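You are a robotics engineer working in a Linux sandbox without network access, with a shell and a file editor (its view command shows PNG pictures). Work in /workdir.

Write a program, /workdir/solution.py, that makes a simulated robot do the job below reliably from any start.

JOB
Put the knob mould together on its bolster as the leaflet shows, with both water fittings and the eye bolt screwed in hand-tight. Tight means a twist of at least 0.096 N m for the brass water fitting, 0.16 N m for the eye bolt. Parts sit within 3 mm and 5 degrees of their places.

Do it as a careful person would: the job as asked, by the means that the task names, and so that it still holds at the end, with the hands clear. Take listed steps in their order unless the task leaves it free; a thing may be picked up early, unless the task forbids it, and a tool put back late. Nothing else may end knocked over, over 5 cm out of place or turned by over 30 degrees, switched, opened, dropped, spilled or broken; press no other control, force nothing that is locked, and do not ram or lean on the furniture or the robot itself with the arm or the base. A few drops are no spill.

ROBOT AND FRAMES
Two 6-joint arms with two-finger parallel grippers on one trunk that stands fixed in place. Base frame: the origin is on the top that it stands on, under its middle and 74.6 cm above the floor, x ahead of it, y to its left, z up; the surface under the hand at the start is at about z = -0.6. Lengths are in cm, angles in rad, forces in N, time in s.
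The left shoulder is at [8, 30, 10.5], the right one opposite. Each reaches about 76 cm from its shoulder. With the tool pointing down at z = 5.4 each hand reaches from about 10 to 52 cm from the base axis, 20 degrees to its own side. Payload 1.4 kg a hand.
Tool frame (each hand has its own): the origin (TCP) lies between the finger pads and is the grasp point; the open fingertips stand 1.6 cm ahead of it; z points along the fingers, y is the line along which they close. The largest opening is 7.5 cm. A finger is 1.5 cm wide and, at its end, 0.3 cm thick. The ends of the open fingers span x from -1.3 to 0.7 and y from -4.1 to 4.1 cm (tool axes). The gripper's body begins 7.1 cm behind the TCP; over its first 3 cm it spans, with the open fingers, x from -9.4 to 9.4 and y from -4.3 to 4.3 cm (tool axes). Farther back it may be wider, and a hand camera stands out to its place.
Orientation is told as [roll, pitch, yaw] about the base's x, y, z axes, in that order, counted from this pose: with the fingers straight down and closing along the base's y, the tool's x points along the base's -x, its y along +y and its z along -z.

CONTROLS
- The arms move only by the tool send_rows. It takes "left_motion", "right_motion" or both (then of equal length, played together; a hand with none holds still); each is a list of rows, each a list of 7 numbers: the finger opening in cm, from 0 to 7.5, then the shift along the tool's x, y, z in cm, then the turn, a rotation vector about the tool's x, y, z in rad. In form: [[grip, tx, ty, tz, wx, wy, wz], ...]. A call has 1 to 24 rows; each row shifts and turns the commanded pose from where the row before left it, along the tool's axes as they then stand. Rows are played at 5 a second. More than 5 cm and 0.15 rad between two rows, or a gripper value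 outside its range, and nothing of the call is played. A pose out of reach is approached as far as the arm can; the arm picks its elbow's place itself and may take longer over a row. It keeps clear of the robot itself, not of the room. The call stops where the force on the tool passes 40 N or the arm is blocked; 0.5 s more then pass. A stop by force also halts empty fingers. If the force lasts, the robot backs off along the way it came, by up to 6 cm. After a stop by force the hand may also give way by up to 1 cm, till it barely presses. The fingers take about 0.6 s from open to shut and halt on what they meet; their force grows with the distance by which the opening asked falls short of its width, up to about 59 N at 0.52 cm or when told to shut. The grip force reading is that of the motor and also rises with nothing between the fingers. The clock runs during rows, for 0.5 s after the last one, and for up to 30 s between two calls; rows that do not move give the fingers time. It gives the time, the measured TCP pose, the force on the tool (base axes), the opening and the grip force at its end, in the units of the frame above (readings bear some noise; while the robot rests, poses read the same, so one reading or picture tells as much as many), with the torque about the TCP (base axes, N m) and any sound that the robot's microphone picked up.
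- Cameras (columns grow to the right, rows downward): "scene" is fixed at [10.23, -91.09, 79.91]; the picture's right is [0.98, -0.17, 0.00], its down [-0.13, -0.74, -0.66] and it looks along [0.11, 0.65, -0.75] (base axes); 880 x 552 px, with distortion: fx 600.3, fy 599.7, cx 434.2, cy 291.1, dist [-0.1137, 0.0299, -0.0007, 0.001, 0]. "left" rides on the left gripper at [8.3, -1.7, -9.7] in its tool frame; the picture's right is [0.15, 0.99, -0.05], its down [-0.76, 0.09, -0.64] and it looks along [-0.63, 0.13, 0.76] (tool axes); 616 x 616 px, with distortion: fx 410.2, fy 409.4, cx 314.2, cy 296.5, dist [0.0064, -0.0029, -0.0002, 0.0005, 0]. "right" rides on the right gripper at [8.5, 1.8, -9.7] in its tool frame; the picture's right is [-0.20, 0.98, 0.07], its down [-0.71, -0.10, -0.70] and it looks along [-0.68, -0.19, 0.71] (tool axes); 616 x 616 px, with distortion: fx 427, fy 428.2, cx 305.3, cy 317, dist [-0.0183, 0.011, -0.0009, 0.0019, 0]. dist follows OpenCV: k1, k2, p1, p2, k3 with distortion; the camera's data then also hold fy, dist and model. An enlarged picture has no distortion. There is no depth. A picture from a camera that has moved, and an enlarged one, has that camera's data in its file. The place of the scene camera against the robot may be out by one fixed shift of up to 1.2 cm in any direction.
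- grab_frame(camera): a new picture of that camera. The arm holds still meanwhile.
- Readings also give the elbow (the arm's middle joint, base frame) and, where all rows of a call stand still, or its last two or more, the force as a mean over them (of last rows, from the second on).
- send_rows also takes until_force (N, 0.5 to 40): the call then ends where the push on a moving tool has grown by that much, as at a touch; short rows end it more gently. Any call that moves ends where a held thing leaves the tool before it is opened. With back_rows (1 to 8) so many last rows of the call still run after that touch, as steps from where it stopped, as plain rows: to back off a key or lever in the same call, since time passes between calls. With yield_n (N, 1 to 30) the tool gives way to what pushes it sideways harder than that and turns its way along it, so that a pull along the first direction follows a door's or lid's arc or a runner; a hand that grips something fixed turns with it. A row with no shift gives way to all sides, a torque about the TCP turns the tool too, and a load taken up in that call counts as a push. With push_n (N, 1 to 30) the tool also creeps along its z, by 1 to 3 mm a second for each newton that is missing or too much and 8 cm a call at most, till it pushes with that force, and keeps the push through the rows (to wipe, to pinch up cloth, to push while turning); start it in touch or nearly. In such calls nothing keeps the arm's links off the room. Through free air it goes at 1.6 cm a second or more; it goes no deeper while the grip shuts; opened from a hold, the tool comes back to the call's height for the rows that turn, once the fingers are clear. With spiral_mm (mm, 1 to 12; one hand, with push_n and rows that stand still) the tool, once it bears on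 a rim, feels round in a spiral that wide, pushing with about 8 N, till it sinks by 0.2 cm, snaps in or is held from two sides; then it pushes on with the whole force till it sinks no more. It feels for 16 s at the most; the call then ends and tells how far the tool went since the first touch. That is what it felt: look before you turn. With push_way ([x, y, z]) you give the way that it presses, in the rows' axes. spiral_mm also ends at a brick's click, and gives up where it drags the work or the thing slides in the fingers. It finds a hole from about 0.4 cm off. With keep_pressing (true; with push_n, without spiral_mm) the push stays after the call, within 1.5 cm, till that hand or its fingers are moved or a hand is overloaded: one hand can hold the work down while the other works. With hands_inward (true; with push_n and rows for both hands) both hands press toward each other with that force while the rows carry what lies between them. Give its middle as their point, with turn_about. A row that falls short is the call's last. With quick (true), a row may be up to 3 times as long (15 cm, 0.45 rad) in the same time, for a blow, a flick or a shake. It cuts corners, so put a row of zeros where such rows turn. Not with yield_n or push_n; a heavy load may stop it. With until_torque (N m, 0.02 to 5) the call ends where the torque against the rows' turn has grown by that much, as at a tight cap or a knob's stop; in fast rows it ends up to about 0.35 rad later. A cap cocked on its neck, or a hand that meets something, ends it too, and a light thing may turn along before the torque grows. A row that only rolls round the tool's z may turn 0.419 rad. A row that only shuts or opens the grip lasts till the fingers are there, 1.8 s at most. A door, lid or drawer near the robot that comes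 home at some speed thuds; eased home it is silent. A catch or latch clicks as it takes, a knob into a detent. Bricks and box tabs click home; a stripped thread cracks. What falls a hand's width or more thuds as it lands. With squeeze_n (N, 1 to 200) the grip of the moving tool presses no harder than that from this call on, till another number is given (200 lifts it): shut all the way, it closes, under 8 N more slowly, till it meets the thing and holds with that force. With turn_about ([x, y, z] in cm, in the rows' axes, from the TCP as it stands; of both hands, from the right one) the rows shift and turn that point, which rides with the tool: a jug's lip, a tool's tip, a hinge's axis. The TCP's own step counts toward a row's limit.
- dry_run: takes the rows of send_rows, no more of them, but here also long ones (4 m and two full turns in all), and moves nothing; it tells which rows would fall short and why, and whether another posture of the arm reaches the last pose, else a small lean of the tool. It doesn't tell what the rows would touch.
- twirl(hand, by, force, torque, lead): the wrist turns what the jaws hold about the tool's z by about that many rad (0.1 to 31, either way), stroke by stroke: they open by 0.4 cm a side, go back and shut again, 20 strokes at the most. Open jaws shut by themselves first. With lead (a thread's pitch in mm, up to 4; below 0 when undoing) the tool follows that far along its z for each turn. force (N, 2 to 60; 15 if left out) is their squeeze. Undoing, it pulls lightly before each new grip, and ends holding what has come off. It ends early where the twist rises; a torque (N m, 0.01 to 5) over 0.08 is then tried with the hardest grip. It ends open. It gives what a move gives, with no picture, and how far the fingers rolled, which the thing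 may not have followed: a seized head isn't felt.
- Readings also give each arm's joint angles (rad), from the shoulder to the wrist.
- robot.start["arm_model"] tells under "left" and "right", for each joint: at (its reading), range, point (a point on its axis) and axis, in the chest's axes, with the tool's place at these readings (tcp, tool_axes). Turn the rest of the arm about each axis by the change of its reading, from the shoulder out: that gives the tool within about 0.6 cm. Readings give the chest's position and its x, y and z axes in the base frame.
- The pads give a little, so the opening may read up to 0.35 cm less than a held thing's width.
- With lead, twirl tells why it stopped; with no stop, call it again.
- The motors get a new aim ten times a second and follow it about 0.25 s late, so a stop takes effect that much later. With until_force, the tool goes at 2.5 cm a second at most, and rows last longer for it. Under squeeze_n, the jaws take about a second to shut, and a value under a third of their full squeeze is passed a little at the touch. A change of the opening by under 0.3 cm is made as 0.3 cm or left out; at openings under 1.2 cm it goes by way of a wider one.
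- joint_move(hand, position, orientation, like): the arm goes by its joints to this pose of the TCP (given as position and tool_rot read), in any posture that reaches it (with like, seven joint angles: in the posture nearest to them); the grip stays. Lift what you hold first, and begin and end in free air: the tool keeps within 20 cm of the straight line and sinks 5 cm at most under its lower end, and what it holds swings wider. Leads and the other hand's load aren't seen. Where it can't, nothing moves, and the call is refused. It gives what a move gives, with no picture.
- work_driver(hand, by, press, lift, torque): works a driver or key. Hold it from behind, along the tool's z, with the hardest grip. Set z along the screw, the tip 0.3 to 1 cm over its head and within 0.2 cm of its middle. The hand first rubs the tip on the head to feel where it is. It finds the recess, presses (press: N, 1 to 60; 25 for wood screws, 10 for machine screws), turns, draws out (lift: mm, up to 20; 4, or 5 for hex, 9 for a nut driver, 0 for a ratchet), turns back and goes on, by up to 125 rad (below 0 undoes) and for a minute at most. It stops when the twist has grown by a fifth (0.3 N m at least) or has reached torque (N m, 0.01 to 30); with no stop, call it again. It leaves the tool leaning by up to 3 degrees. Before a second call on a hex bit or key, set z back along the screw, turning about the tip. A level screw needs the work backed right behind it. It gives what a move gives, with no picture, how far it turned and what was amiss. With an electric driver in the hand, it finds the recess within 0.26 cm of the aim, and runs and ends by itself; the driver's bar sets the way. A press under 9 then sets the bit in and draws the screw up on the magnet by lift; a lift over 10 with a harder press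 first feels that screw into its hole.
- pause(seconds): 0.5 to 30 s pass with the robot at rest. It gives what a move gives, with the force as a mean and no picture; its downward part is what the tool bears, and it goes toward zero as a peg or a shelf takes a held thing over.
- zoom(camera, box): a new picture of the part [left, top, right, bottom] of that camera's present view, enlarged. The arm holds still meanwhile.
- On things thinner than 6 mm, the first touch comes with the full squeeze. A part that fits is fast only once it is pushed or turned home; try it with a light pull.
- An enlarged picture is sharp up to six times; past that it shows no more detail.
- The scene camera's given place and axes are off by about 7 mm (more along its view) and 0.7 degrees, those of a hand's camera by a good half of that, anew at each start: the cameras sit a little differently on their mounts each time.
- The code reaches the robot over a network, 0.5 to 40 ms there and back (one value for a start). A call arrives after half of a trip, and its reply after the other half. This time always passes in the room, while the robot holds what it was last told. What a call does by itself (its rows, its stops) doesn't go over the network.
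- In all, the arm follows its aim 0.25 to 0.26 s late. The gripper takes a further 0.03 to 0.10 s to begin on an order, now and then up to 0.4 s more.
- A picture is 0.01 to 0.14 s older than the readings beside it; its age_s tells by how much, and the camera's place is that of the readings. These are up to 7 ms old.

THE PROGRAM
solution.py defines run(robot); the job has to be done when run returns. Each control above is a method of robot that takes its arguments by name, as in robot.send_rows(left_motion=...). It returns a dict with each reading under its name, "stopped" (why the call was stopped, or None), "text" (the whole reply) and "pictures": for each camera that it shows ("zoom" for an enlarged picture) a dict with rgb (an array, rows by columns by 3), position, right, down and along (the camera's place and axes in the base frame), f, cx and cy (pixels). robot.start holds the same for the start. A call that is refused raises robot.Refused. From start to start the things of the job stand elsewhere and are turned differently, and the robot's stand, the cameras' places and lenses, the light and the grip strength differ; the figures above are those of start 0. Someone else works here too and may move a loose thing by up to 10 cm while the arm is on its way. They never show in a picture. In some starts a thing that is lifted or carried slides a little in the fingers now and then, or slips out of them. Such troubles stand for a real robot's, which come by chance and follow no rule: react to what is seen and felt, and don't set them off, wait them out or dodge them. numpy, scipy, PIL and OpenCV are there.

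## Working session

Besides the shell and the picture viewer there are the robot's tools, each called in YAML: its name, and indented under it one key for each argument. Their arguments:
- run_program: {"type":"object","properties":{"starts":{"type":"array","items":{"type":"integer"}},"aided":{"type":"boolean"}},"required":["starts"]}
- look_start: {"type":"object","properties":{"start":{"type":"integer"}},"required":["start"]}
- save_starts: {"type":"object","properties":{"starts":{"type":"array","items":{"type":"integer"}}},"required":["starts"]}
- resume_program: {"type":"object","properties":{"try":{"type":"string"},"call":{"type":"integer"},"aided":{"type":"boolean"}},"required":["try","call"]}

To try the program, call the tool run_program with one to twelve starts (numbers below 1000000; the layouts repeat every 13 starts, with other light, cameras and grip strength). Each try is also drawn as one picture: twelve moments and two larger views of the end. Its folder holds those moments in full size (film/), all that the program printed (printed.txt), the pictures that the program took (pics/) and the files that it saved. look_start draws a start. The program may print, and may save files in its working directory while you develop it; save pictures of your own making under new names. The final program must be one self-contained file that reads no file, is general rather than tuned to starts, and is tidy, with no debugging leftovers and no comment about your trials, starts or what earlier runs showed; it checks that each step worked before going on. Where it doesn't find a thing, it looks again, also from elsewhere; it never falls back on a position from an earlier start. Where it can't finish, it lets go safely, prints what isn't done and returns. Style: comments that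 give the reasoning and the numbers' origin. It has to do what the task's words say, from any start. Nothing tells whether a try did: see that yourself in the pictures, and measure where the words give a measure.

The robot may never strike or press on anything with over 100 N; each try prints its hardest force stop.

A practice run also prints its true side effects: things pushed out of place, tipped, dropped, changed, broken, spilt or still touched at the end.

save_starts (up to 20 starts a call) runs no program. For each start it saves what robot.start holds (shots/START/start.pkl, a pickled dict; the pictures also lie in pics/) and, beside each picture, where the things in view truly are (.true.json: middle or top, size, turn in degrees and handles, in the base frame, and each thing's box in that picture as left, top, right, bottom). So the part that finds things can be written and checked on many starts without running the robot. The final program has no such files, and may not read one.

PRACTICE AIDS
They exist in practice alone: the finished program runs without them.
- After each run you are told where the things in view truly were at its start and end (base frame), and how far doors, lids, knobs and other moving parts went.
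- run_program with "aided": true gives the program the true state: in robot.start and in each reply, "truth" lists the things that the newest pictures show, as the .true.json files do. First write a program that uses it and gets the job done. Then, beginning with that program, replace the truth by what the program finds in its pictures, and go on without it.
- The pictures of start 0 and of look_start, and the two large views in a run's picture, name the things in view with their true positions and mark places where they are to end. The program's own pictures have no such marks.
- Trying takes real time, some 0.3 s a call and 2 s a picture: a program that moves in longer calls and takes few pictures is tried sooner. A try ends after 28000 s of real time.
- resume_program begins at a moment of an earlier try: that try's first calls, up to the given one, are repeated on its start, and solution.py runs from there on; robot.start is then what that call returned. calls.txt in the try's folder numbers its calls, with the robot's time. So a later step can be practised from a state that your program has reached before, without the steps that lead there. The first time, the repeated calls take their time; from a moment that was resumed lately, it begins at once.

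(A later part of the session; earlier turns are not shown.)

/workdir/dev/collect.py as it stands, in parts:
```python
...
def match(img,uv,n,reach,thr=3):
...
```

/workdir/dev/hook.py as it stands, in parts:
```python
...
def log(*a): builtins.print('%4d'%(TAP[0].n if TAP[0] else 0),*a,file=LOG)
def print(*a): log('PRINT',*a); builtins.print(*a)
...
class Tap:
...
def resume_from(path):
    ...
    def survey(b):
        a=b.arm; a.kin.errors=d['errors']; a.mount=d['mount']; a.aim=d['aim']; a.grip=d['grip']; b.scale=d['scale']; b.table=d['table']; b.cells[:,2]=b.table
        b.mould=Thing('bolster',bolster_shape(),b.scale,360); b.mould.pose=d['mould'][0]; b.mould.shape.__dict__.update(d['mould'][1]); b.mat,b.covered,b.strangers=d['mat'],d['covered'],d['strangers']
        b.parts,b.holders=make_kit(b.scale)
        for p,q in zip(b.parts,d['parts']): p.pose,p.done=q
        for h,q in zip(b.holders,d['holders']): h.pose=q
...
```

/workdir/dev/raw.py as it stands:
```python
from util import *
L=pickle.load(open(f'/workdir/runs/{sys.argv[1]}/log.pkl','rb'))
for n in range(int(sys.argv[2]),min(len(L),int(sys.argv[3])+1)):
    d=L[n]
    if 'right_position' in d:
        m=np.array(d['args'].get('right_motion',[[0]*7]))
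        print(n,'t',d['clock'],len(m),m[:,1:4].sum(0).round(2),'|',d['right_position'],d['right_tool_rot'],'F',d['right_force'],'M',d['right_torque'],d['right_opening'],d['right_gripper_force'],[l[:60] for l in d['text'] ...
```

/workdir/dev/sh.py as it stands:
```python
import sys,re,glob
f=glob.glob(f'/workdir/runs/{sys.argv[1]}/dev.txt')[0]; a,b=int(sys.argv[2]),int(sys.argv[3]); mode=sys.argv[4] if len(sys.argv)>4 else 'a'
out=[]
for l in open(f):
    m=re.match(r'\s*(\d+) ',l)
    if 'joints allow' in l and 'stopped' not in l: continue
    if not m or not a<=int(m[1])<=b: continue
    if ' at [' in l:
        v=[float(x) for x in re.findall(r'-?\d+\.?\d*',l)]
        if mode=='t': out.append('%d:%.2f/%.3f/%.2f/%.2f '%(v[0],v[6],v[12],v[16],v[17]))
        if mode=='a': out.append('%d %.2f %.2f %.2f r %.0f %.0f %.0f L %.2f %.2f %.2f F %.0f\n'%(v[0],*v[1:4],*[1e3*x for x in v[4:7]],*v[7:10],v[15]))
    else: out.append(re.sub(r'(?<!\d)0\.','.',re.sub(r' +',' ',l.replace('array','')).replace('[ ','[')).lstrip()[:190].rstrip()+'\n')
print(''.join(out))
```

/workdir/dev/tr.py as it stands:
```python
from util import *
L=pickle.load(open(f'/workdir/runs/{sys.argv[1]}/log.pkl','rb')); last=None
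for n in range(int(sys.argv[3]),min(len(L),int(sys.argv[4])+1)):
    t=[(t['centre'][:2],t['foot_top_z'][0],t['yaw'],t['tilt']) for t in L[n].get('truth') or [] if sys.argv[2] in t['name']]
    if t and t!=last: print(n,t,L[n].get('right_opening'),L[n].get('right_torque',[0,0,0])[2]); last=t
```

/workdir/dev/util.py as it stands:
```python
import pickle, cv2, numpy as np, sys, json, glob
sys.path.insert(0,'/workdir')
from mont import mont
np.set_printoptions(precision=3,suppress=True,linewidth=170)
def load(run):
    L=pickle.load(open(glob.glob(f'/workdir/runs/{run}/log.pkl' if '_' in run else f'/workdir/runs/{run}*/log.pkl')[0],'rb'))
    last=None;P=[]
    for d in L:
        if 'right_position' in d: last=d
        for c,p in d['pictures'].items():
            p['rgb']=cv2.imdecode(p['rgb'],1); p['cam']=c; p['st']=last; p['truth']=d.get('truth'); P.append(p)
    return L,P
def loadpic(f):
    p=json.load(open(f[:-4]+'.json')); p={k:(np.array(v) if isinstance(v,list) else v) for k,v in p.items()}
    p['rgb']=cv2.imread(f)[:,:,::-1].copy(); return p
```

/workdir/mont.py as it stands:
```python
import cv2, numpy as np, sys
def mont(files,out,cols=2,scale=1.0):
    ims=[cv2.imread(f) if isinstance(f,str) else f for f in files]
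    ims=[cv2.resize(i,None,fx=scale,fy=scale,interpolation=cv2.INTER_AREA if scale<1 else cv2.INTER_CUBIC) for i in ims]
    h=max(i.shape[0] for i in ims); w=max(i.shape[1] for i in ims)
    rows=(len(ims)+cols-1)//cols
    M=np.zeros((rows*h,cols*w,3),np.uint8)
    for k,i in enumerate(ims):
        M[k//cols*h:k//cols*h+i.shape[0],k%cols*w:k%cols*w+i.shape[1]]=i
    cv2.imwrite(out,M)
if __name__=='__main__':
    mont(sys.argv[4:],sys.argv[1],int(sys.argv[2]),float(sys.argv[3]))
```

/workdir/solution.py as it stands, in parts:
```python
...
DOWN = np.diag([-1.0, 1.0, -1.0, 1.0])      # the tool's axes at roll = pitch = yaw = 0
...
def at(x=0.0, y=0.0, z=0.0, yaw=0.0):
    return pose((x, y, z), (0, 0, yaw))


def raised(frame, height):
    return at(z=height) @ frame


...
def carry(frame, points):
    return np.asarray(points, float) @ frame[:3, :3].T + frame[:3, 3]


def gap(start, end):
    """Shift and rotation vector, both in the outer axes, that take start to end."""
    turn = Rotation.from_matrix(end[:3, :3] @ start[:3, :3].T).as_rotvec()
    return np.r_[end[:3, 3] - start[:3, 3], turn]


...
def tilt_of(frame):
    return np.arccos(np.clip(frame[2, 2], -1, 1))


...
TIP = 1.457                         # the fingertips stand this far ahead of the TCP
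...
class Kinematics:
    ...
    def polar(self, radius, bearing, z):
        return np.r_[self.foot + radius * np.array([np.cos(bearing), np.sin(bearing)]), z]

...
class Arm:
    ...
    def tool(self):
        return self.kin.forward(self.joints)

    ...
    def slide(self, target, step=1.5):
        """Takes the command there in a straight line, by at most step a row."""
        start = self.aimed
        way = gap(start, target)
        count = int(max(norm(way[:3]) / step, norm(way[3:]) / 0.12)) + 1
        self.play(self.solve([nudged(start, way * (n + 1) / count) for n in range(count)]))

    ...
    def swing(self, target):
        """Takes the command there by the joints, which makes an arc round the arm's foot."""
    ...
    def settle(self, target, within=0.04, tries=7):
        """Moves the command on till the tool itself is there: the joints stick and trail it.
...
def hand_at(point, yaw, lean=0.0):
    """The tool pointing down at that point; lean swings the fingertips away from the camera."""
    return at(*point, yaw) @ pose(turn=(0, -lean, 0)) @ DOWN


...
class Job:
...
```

View /workdir/runs/021_start0/film.png

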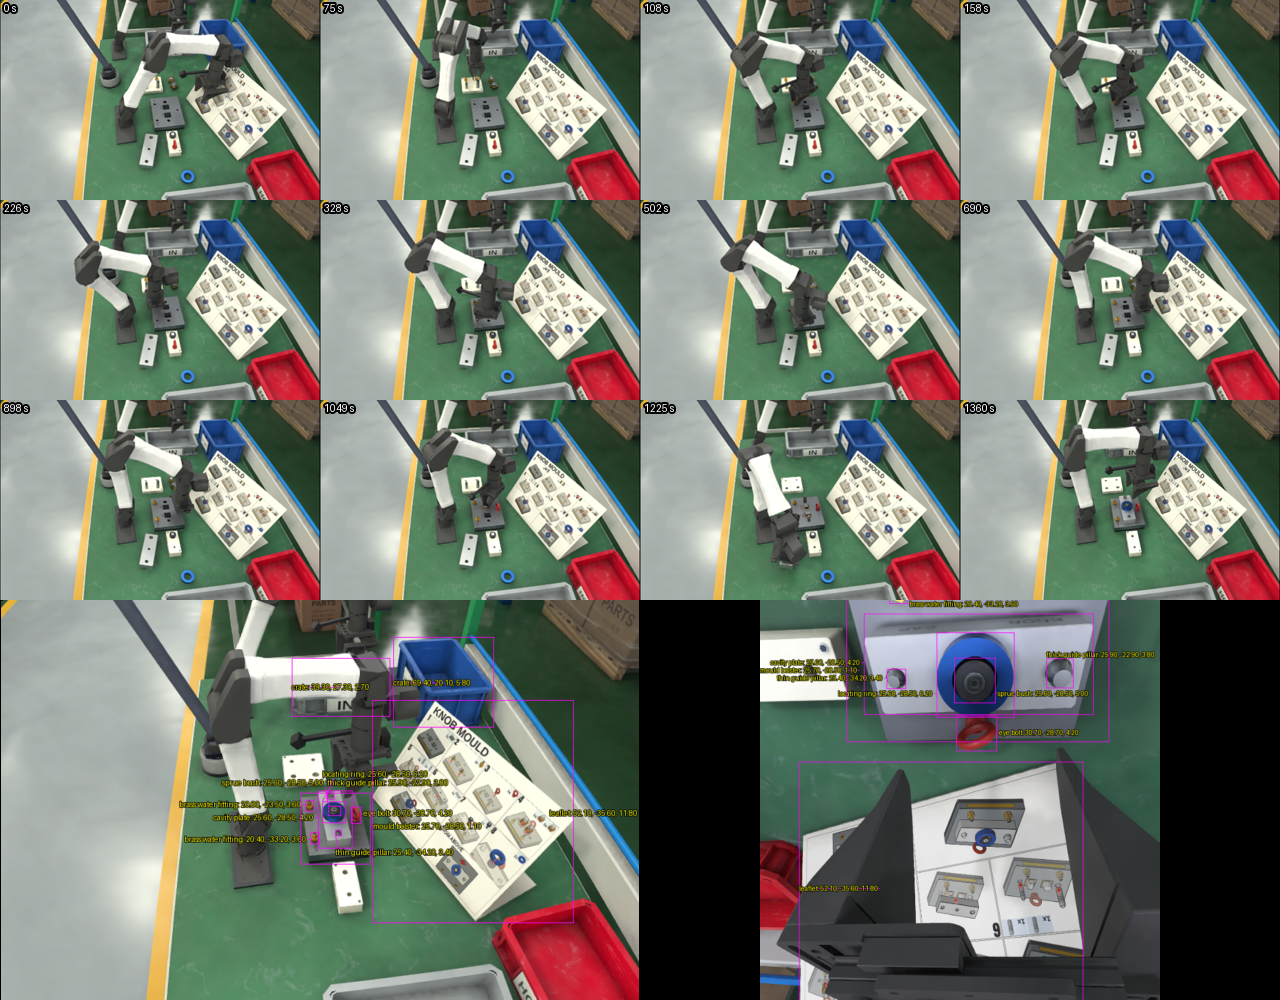

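```bash
cd /workdir; python dev/sh.py 021_start10 917 932 n; cd dev; python raw.py 021_start10 919 925;  python tr.py 021_start10 sprue 900 1000; cd ..; python dev/sh.py 021_start8 594 612 n;  python dev/sh.py 021_start8 668 722 n | awk '/lift [0-9]/{printf "%s/%s/%s ",$3,$5,$7;next}{print}'; python dev/sh.py 021_start10 704 760 n | awk '/lift [0-9]/{printf "%s/%s/%s ",$3,$5,$7;next}{print}'; python dev/sh.py 021_start3 612 660 n | awk '/lift [0-9]/{printf "%s/%s/%s ",$3,$5,$7;next}{print}'
```

```text
918 grip True 2.7 2.86 53.4
918 -- lift
919 lift 7.23 lead .11 F -2 2.7
920 lift 8.18 lead .16 F -1 2.7
921 regard [.002 -.002 -.106 .003 -. .006] share .64/146 op 2.7
921 -- start
921 -- travel
922 [send_rows] ['stopped in row 4 (right hand): the held thing left the tool; the commanded pose is now the measured one']
922 !! play stopped in row 4 (right hand): the held thing left the tool; the commanded pose is now the measured one
922 !! travel stopped in row 4 (right hand): the held thing left the tool; the commanded pose is now the measured one
922 !! start stopped in row 4 (right hand): the held thing left the tool; the commanded pose is now the measured one
922 PRINT The sprue bush: stopped in row 4 (right hand): the held thing left the tool; the commanded pose is now the measured one.
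922 -- back_off
925 LOCATE sprue bush
932 search sprue bush False

919 t 1530.3 6 [ 0.06  0.01 -3.09] | [35.92, -35.83, 7.22] [-0.002, 0.016, -0.192] F [0.2, -0.6, -1.7] M [0.0, -0.03, -0.02] 2.7 52.7 
920 t 1531.2 2 [ 0.02  0.   -1.  ] | [35.92, -35.81, 8.17] [-0.002, 0.016, -0.192] F [-0.3, -1.2, -1.4] M [0.0, -0.01, 0.01] 2.7 53.1 
922 t 1532.9 4 [ 0.1   0.02 -5.01] | [35.86, -35.77, 13.38] [-0.002, 0.016, -0.192] F [0.4, -0.3, -0.7] M [-0.03, 0.01, 0.01] 0.0 40.6 ['stopped in row 4 (right hand): the held thing left the tool;']
923 t 1534.1 2 [0. 0. 0.] | [35.88, -35.8, 13.36] [-0.002, 0.014, -0.192] F [-0.2, 0.0, 0.4] M [0.02, -0.02, 0.0] 3.91 0.1 
924 t 1534.8 1 [0. 0. 0.] | [35.88, -35.8, 13.36] [-0.002, 0.014, -0.192] F [0.3, -0.1, -0.4] M [-0.01, 0.03, 0.0] 3.91 0.0 
925 t 1536.1 2 [0. 0. 0.] | [35.88, -35.81, 13.36] [-0.002, 0.014, -0.192] F [0.0, -0.1, 0.4] M [-0.03, -0.01, -0.01] 7.49 0.2 
900 [([35.9, -35.9], 0.3, -84.0, 0)] 5.59 0.02
919 [([35.9, -35.9], 2.7, -84.0, 1)] 2.7 -0.02
920 [([35.9, -35.9], 3.7, -84.0, 1)] 2.7 0.01
922 [([35.8, -41.1], 2.8, -27.0, 83)] 0.0 0.01
923 [([35.7, -41.2], 2.6, -13.0, 90)] 3.91 0.0
594 lift 6.14 lead .42 F -2 2.51
595 regard [-.063 .003 .011 -.001 -.01 .001] share .70/138 op 2.51
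595 -- start
595 -- travel
597 [send_rows] ['heard: thud', 'stopped in row 5 (right hand): the held thing left the tool; the commanded pose is now the measured one']
597 !! play stopped in row 5 (right hand): the held thing left the tool; the commanded pose is now the measured one
597 !! travel stopped in row 5 (right hand): the held thing left the tool; the commanded pose is now the measured one
597 !! start stopped in row 5 (right hand): the held thing left the tool; the commanded pose is now the measured one
597 PRINT The oblong core: stopped in row 5 (right hand): the held thing left the tool; the commanded pose is now the measured one.
597 -- back_off
600 LOCATE oblong core
607 search oblong core [32.848 -9.368 -.927 . . .056]
607 -- take
607 grasp [.585 .469 1.621 1.048 1.538 .507] lean .00 2.5637727682739078
607 -- travel
611 refind True [-.036 .154 .074 . . . ] share .74/184

4.06/4.29/-26 4.09/4.26/-27 4.13/4.22/-26 4.17/4.18/-27 4.20/4.15/-25 4.35/4.41/-28 4.38/4.38/-26 4.43/4.67/-32 4.46/4.64/-26 4.48/4.62/-27 4.52/4.58/-26 4.55/4.55/-27 4.59/4.51/-26 4.80/4.65/-26 4.83/4.62/-26 4.89/4.56/-27 4.93/4.52/-26 5.24/4.55/-29 5.27/4.52/-24 5.63/4.63/-26 5.66/4.60/-25 5.70/4.96/-30 5.74/4.92/-26 5.78/4.88/-27 5.82/4.84/-27 5.85/4.81/-27 5.89/4.77/-26 6.27/4.73/-28 6.27/4.73/-24 6.67/4.79/-27 698 regard [-.038 -.001 1.205 .007 -.114 .005] share .39/180 op 1.45
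698 -- start
698 -- travel
700 [send_rows] ['stopped in row 4 (right hand): the held thing left the tool; the commanded pose is now the measured one']
700 !! play stopped in row 4 (right hand): the held thing left the tool; the commanded pose is now the measured one
700 !! travel stopped in row 4 (right hand): the held thing left the tool; the commanded pose is now the measured one
700 !! start stopped in row 4 (right hand): the held thing left the tool; the commanded pose is now the measured one
700 PRINT The thick pillar: stopped in row 4 (right hand): the held thing left the tool; the commanded pose is now the measured one.
700 -- back_off
703 LOCATE thick pillar
710 search thick pillar [22.676 -8.943 -.706 . . .018]
710 -- take
710 grasp [.916 .229 1.928 .976 1.536 -.172] lean .00 1.5777063189377896
710 -- travel
712 refind True [.06 -.104 .345 . . .001] share .50/198
714 refind True [.02 -.099 .696 . . -.015] share .71/205
721 grip True 1.45 1.58 55.0
721 -- lift
4.72/2.57/-17 
705 grip True 1.52 1.63 52.8
705 -- lift
4.84/3.03/-19 4.98/3.77/-22 5.03/4.33/-23 5.20/4.65/-25 5.23/4.62/-22 5.51/4.94/-23 6.00/4.96/-24 6.25/5.09/-26 6.26/5.08/-24 6.60/5.17/-27 6.64/5.14/-25 6.66/5.12/-25 6.69/5.09/-24 7.07/5.08/-28 7.10/5.05/-23 7.57/5.12/-25 722 !! regard it is not seen in the fingers
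722 PRINT The thick pillar: it is not seen in the fingers.
722 -- back_off
722 -- lift
7.59/5.10/-24 7.62/5.07/-23 7.65/5.04/-23 7.67/5.02/-23 7.70/4.99/-22 7.71/4.98/-22 7.74/4.95/-22 7.76/4.93/-21 7.77/4.92/-22 7.80/4.89/-21 7.82/4.87/-21 7.85/4.84/-20 8.05/5.05/-30 8.17/4.93/-22 8.19/4.91/-22 8.22/4.88/-23 8.22/4.88/-22 8.24/4.86/-22 8.27/4.83/-22 8.32/4.78/-21 8.34/4.76/-21 8.37/4.73/-21 8.38/4.72/-21 8.40/4.70/-20 8.56/4.94/-26 8.59/4.92/-23 8.61/4.90/-22 8.63/4.87/-22 8.65/4.85/-22 8.68/4.82/-21 8.69/4.81/-22 8.72/4.78/-21 8.74/4.76/-21 8.78/4.73/-20 8.87/4.98/-26 8.89/4.96/-23 8.91/4.94/-22 13.55/.30/-1 
4.61/2.19/-25 4.59/2.20/-18 4.62/3.02/-26 4.64/3.00/-22 4.67/3.41/-29 4.68/3.41/-23 4.67/3.79/-28 4.69/3.76/-24 4.72/3.73/-25 4.77/3.68/-25 4.80/3.66/-23 4.82/3.64/-23 4.83/3.63/-23 4.86/3.60/-24 4.88/3.58/-23 4.89/3.93/-28 4.90/3.92/-25 4.92/3.89/-25 4.97/3.85/-23 5.00/3.82/-24 5.02/3.80/-23 5.03/4.12/-29 5.05/4.10/-26 5.08/4.07/-26 5.09/4.06/-24 5.12/4.03/-25 5.14/4.01/-24 5.16/4.00/-25 5.18/3.98/-23 5.21/4.30/-34 5.25/4.26/-28 5.27/4.24/-28 5.29/4.21/-27 5.30/4.20/-27 5.33/4.17/-27 5.35/4.15/-26 5.38/4.12/-26 5.40/4.10/-25 5.43/4.07/-25 5.45/4.05/-24 5.48/4.02/-26 5.50/4.00/-24 5.52/3.98/-24 5.54/3.96/-24 5.56/3.94/-24 5.61/3.90/-24 5.63/3.88/-23 5.66/4.22/-31 5.65/4.23/-28 
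```

```bash
cd /workdir; python dev/sh.py 021_start10 392 430 n | grep -v -- "--"; cat > dev/st.py <<'E'
import sys,re,glob,collections,numpy as np
S=collections.defaultdict(list)
for f in sorted(sum((glob.glob(f'/workdir/runs/{a}*/dev.txt') for a in sys.argv[1:]),[])):
    name=''
    for l in open(f):
        if '=====' in l: name=l.split()[2]
        m=re.match(r'\s*(\d+) (\w+) .*share (\S+)/(\d+)',l)
        if m: S[m[2],name].append((float(m[3]),f.split('/')[3].replace('_start',':'),int(m[1])))
for c in('refind','regard','mould','gauge'):
    print(c,'; '.join('%s %.0f<%.0f %s@%d'%(n,100*min(v)[0],100*np.median([x[0] for x in v]),*min(v)[1:]) for (k,n),v in S.items() if k==c))
E
python dev/st.py 021; python mont.py v/a.png 3 0.7 runs/021_start10/d0415_gauge_in_seat.jpg runs/021_start10/d0722_regard.jpg runs/021_start8/d0698_regard.jpg
```

```text
395 grip True .76 .82 18.1
403 mould [-.003 .01 .01 -. . -. ] share .64/589
404 gauge True .66 share .61/88
406 grip True .76 .82 28.4
414 mould [-.006 .007 -.008 .001 . . ] share .63/587
415 gauge False .66 share .23/91
415 !! screw it left its thread
415 PRINT The eye bolt: it left its thread.
418 grasp [.338 .383 1.608 1.164 1.578 -1.002] lean .00 .8172529880315313
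421 refind True [.032 -.01 -.199 .02 -.011 .017] share .60/80
424 refind True [.161 -.102 .068 . . -.007] share .66/81
427 grip True .72 .82 52.8

refind IN 60<65 021:0@36; OUT 61<65 021:0@203; eye 57<67 021:0@477; round 44<57 021:0@682; oblong 26<68 021:0@734; thick 50<70 021:8@712; thin 72<76 021:0@842; cavity 51<52 021:0@889; sprue 58<66 021:3@811; locating 71<76 021:3@859
regard IN 51<56 021:3@50; OUT 46<55 021:3@171; eye 58<68 021:8@323; round 54<66 021:3@509; oblong 61<70 021:10@667; thick 31<76 021:10@761; thin 75<82 021:3@718; cavity 50<59 021:0@912; sprue 57<64 021:3@820; locating 60<77 021:0@1014
mould IN 50<72 021:0@198; OUT 55<61 021:0@422; eye 52<68 021:0@677; round 51<57 021:0@697; oblong 53<56 021:3@576; thick 54<57 021:0@809; thin 52<56 021:0@856; cavity 41<52 021:0@946; sprue 40<48 021:0@969; locating 43<45 021:3@903
gauge IN 42<54 021:3@128; OUT 44<53 021:0@423; eye 23<59 021:10@415; round 64<74 021:0@729; oblong 62<72 021:0@789; thick 53<60 021:0@838; thin 65<67 021:0@885; cavity 41<48 021:0@947; sprue 56<63 021:0@993; locating 72<75 021:0@1042
```

View /workdir/v/a.png

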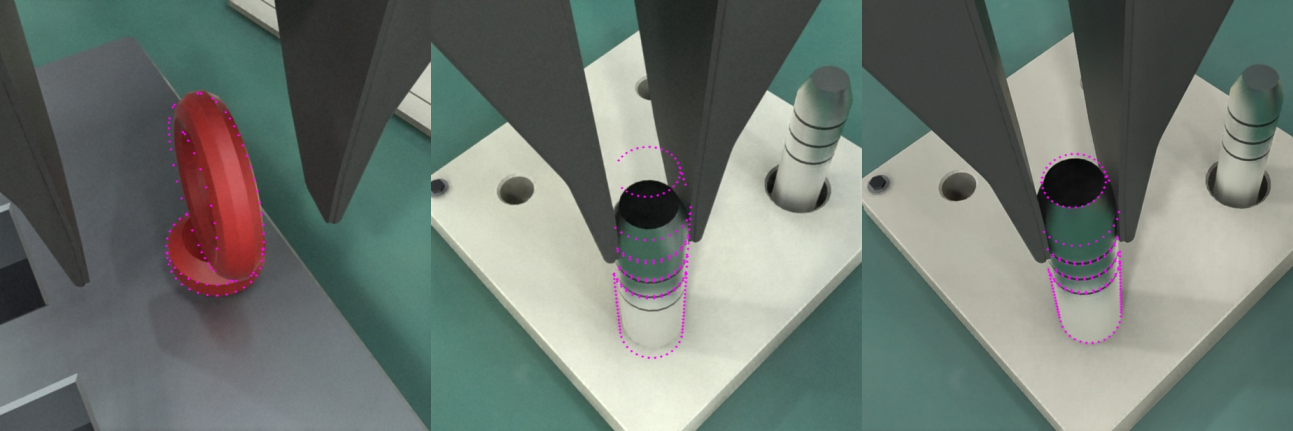

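```bash
cd /workdir; cat > dev/x2.py <<'E'
resume_from('/workdir/runs/021_start3/s0035.pkl')
def run(robot):
    tap=Tap(robot); job=Job(tap); b=job.bench; b.survey(); arm=job.arm; k=job.kin
    br=-1.45; P=k.polar(34,br,b.table)
    arm.grip=2
    arm.swing(hand_at(k.polar(25,0,15),0)); arm.swing(hand_at(P+(0,0,12),br))
    for turn,leans in((0,(.5,.7,.8,.9,1.0,1.1)),(-1.5,(-.5,-.7,-.8,-.9,-1.,-1.1))):
        arm.swing(hand_at(P+(0,0,11),br+turn))
        for lean in leans:
            try:
                T=hand_at(P,br+turn,lean)@at(z=-TIP); h=1+max(0,abs(lean)-.6)*13
                arm.slide(raised(T,h+2)); arm.settle(raised(T,h),.1,3); l0=gap(arm.tool,arm.aimed)[2]
                for _ in range(30):
                    arm.slide(raised(arm.aimed,-.35),.2)
                    if gap(arm.tool,arm.aimed)[2]<l0-.6: break
                print(lean,'%.3f'%tilt_of(arm.tool@DOWN),'tip %.2f'%(carry(arm.tool,(0,0,TIP))[2]-b.table),arm.force[2],arm.torque)
                arm.slide(raised(arm.aimed,4))
            except Trouble as e: print(lean,e)
        arm.slide(raised(arm.aimed,2))
E
ls runs/021_start3/s*.pkl | head -2; cat src/*.py dev/hook.py dev/x2.py > solution.py
```

```text
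runs/021_start3/s0035.pkl
runs/021_start3/s0158.pkl
```

resume_program:
  try: "021_start3"
  call: 35

```text
start 3: the program ran to its end; ended at 167 s after 127 calls; force stops 0; side effects: none; picture: runs/022_start3/film.png
truly, at the start (base frame, cm): thick guide pillar middle [22.4, -12.2, 3.5], turned -95.0 degrees; thin guide pillar middle [28.6, -12.7, 3.1], turned -95.0 degrees; round knob core middle [37.2, -5.2, 1.8], turned -89.0 degrees; oblong cap core middle [36.3, -12.4, 1.8], turned 41.0 degrees; cavity plate middle [15.8, -49.1, 1.3], turned -76.0 degrees; sprue bush middle [28.5, -44.2, 2.5], turned -95.0 degrees; locating ring middle [33.3, -61.9, 0.5], turned -85.0 degrees; brass water fitting middle [29.1, -6.4, 2.4], turned -95.0 degrees; brass water fitting middle [22.9, -5.9, 2.4], turned -95.0 degrees; eye bolt middle [28.0, -50.0, 4.6], turned -95.0 degrees; crate middle [44.9, 28.8, 3.6], turned -5.0 degrees; crate middle [34.2, -80.6, 3.6], turned -34.0 degrees; mould bolster middle [33.2, -28.6, 1.7], turned -110.0 degrees; crate middle [74.8, 16.9, 10.4], turned -93.0 degrees
truly, at the end (base frame, cm): thick guide pillar middle [22.4, -12.2, 3.5], turned -95.0 degrees; thin guide pillar middle [28.6, -12.7, 3.1], turned -95.0 degrees; round knob core middle [37.2, -5.2, 1.8], turned -89.0 degrees; oblong cap core middle [36.3, -12.4, 1.8], turned 41.0 degrees; cavity plate middle [15.8, -49.1, 1.3], turned -76.0 degrees; sprue bush middle [28.5, -44.2, 2.5], turned -95.0 degrees; locating ring middle [33.3, -61.9, 0.5], turned -85.0 degrees; brass water fitting middle [29.1, -6.4, 2.4], turned -95.0 degrees; brass water fitting middle [22.9, -5.9, 2.4], turned -95.0 degrees; eye bolt middle [28.0, -50.0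, 4.6], turned -95.0 degrees; crate middle [44.9, 28.8, 3.6], turned -5.0 degrees; crate middle [34.2, -80.6, 3.6], turned -34.0 degrees; crate middle [74.8, 16.9, 10.4], turned -93.0 degrees; mould bolster middle [33.2, -28.6, 1.7], turned -110.0 degrees
0.5 0.503 tip 0.33 8.8 [-0.02 -0.12  0.06]
0.7 0.709 tip 0.40 15.3 [ 0.02 -0.15  0.13]
0.8 0.805 tip 0.48 7.0 [ 0.03 -0.09  0.06]
0.9 0.911 tip 0.48 14.5 [ 0.06 -0.13  0.15]
1.0 1.004 tip 1.90 17.8 [2.8  0.21 0.25]
1.1 1.107 tip 3.55 18.6 [3.03 0.22 0.13]
-0.5 0.500 tip 0.49 4.5 [0.03 0.07 0.07]
-0.7 0.703 tip 0.87 3.8 [-0.03  0.44  0.04]
-0.8 0.803 tip 1.99 5.1 [-0.04  0.46 -0.02]
-0.9 the arm does not reach there
-1.0 the arm does not reach there
-1.1 the arm does not reach there
```

```bash
cd /workdir/dev; python - <<'E'
from d0 import *
L=pickle.load(open('/workdir/runs/021_start10/log.pkl','rb'))
ims=[cv2.imdecode(L[n]['pictures']['right']['rgb'],1)[::-1,::-1,::-1] for n in range(925,933) if L[n]['call']=='grab_frame']
print([t for t in L[927]['truth'] if 'sprue' in t['name']], list(L[922]['pictures']))
mont(ims,'/workdir/v/a.png',3,.7)
E
```

```text
[{'name': 'sprue bush', 'centre': [35.7, -41.2, 4.5], 'size': [2.8, 2.8, 4.4], 'yaw': -13.0, 'tilt': 90, 'foot_top_z': [2.6, 6.4]}] []
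```

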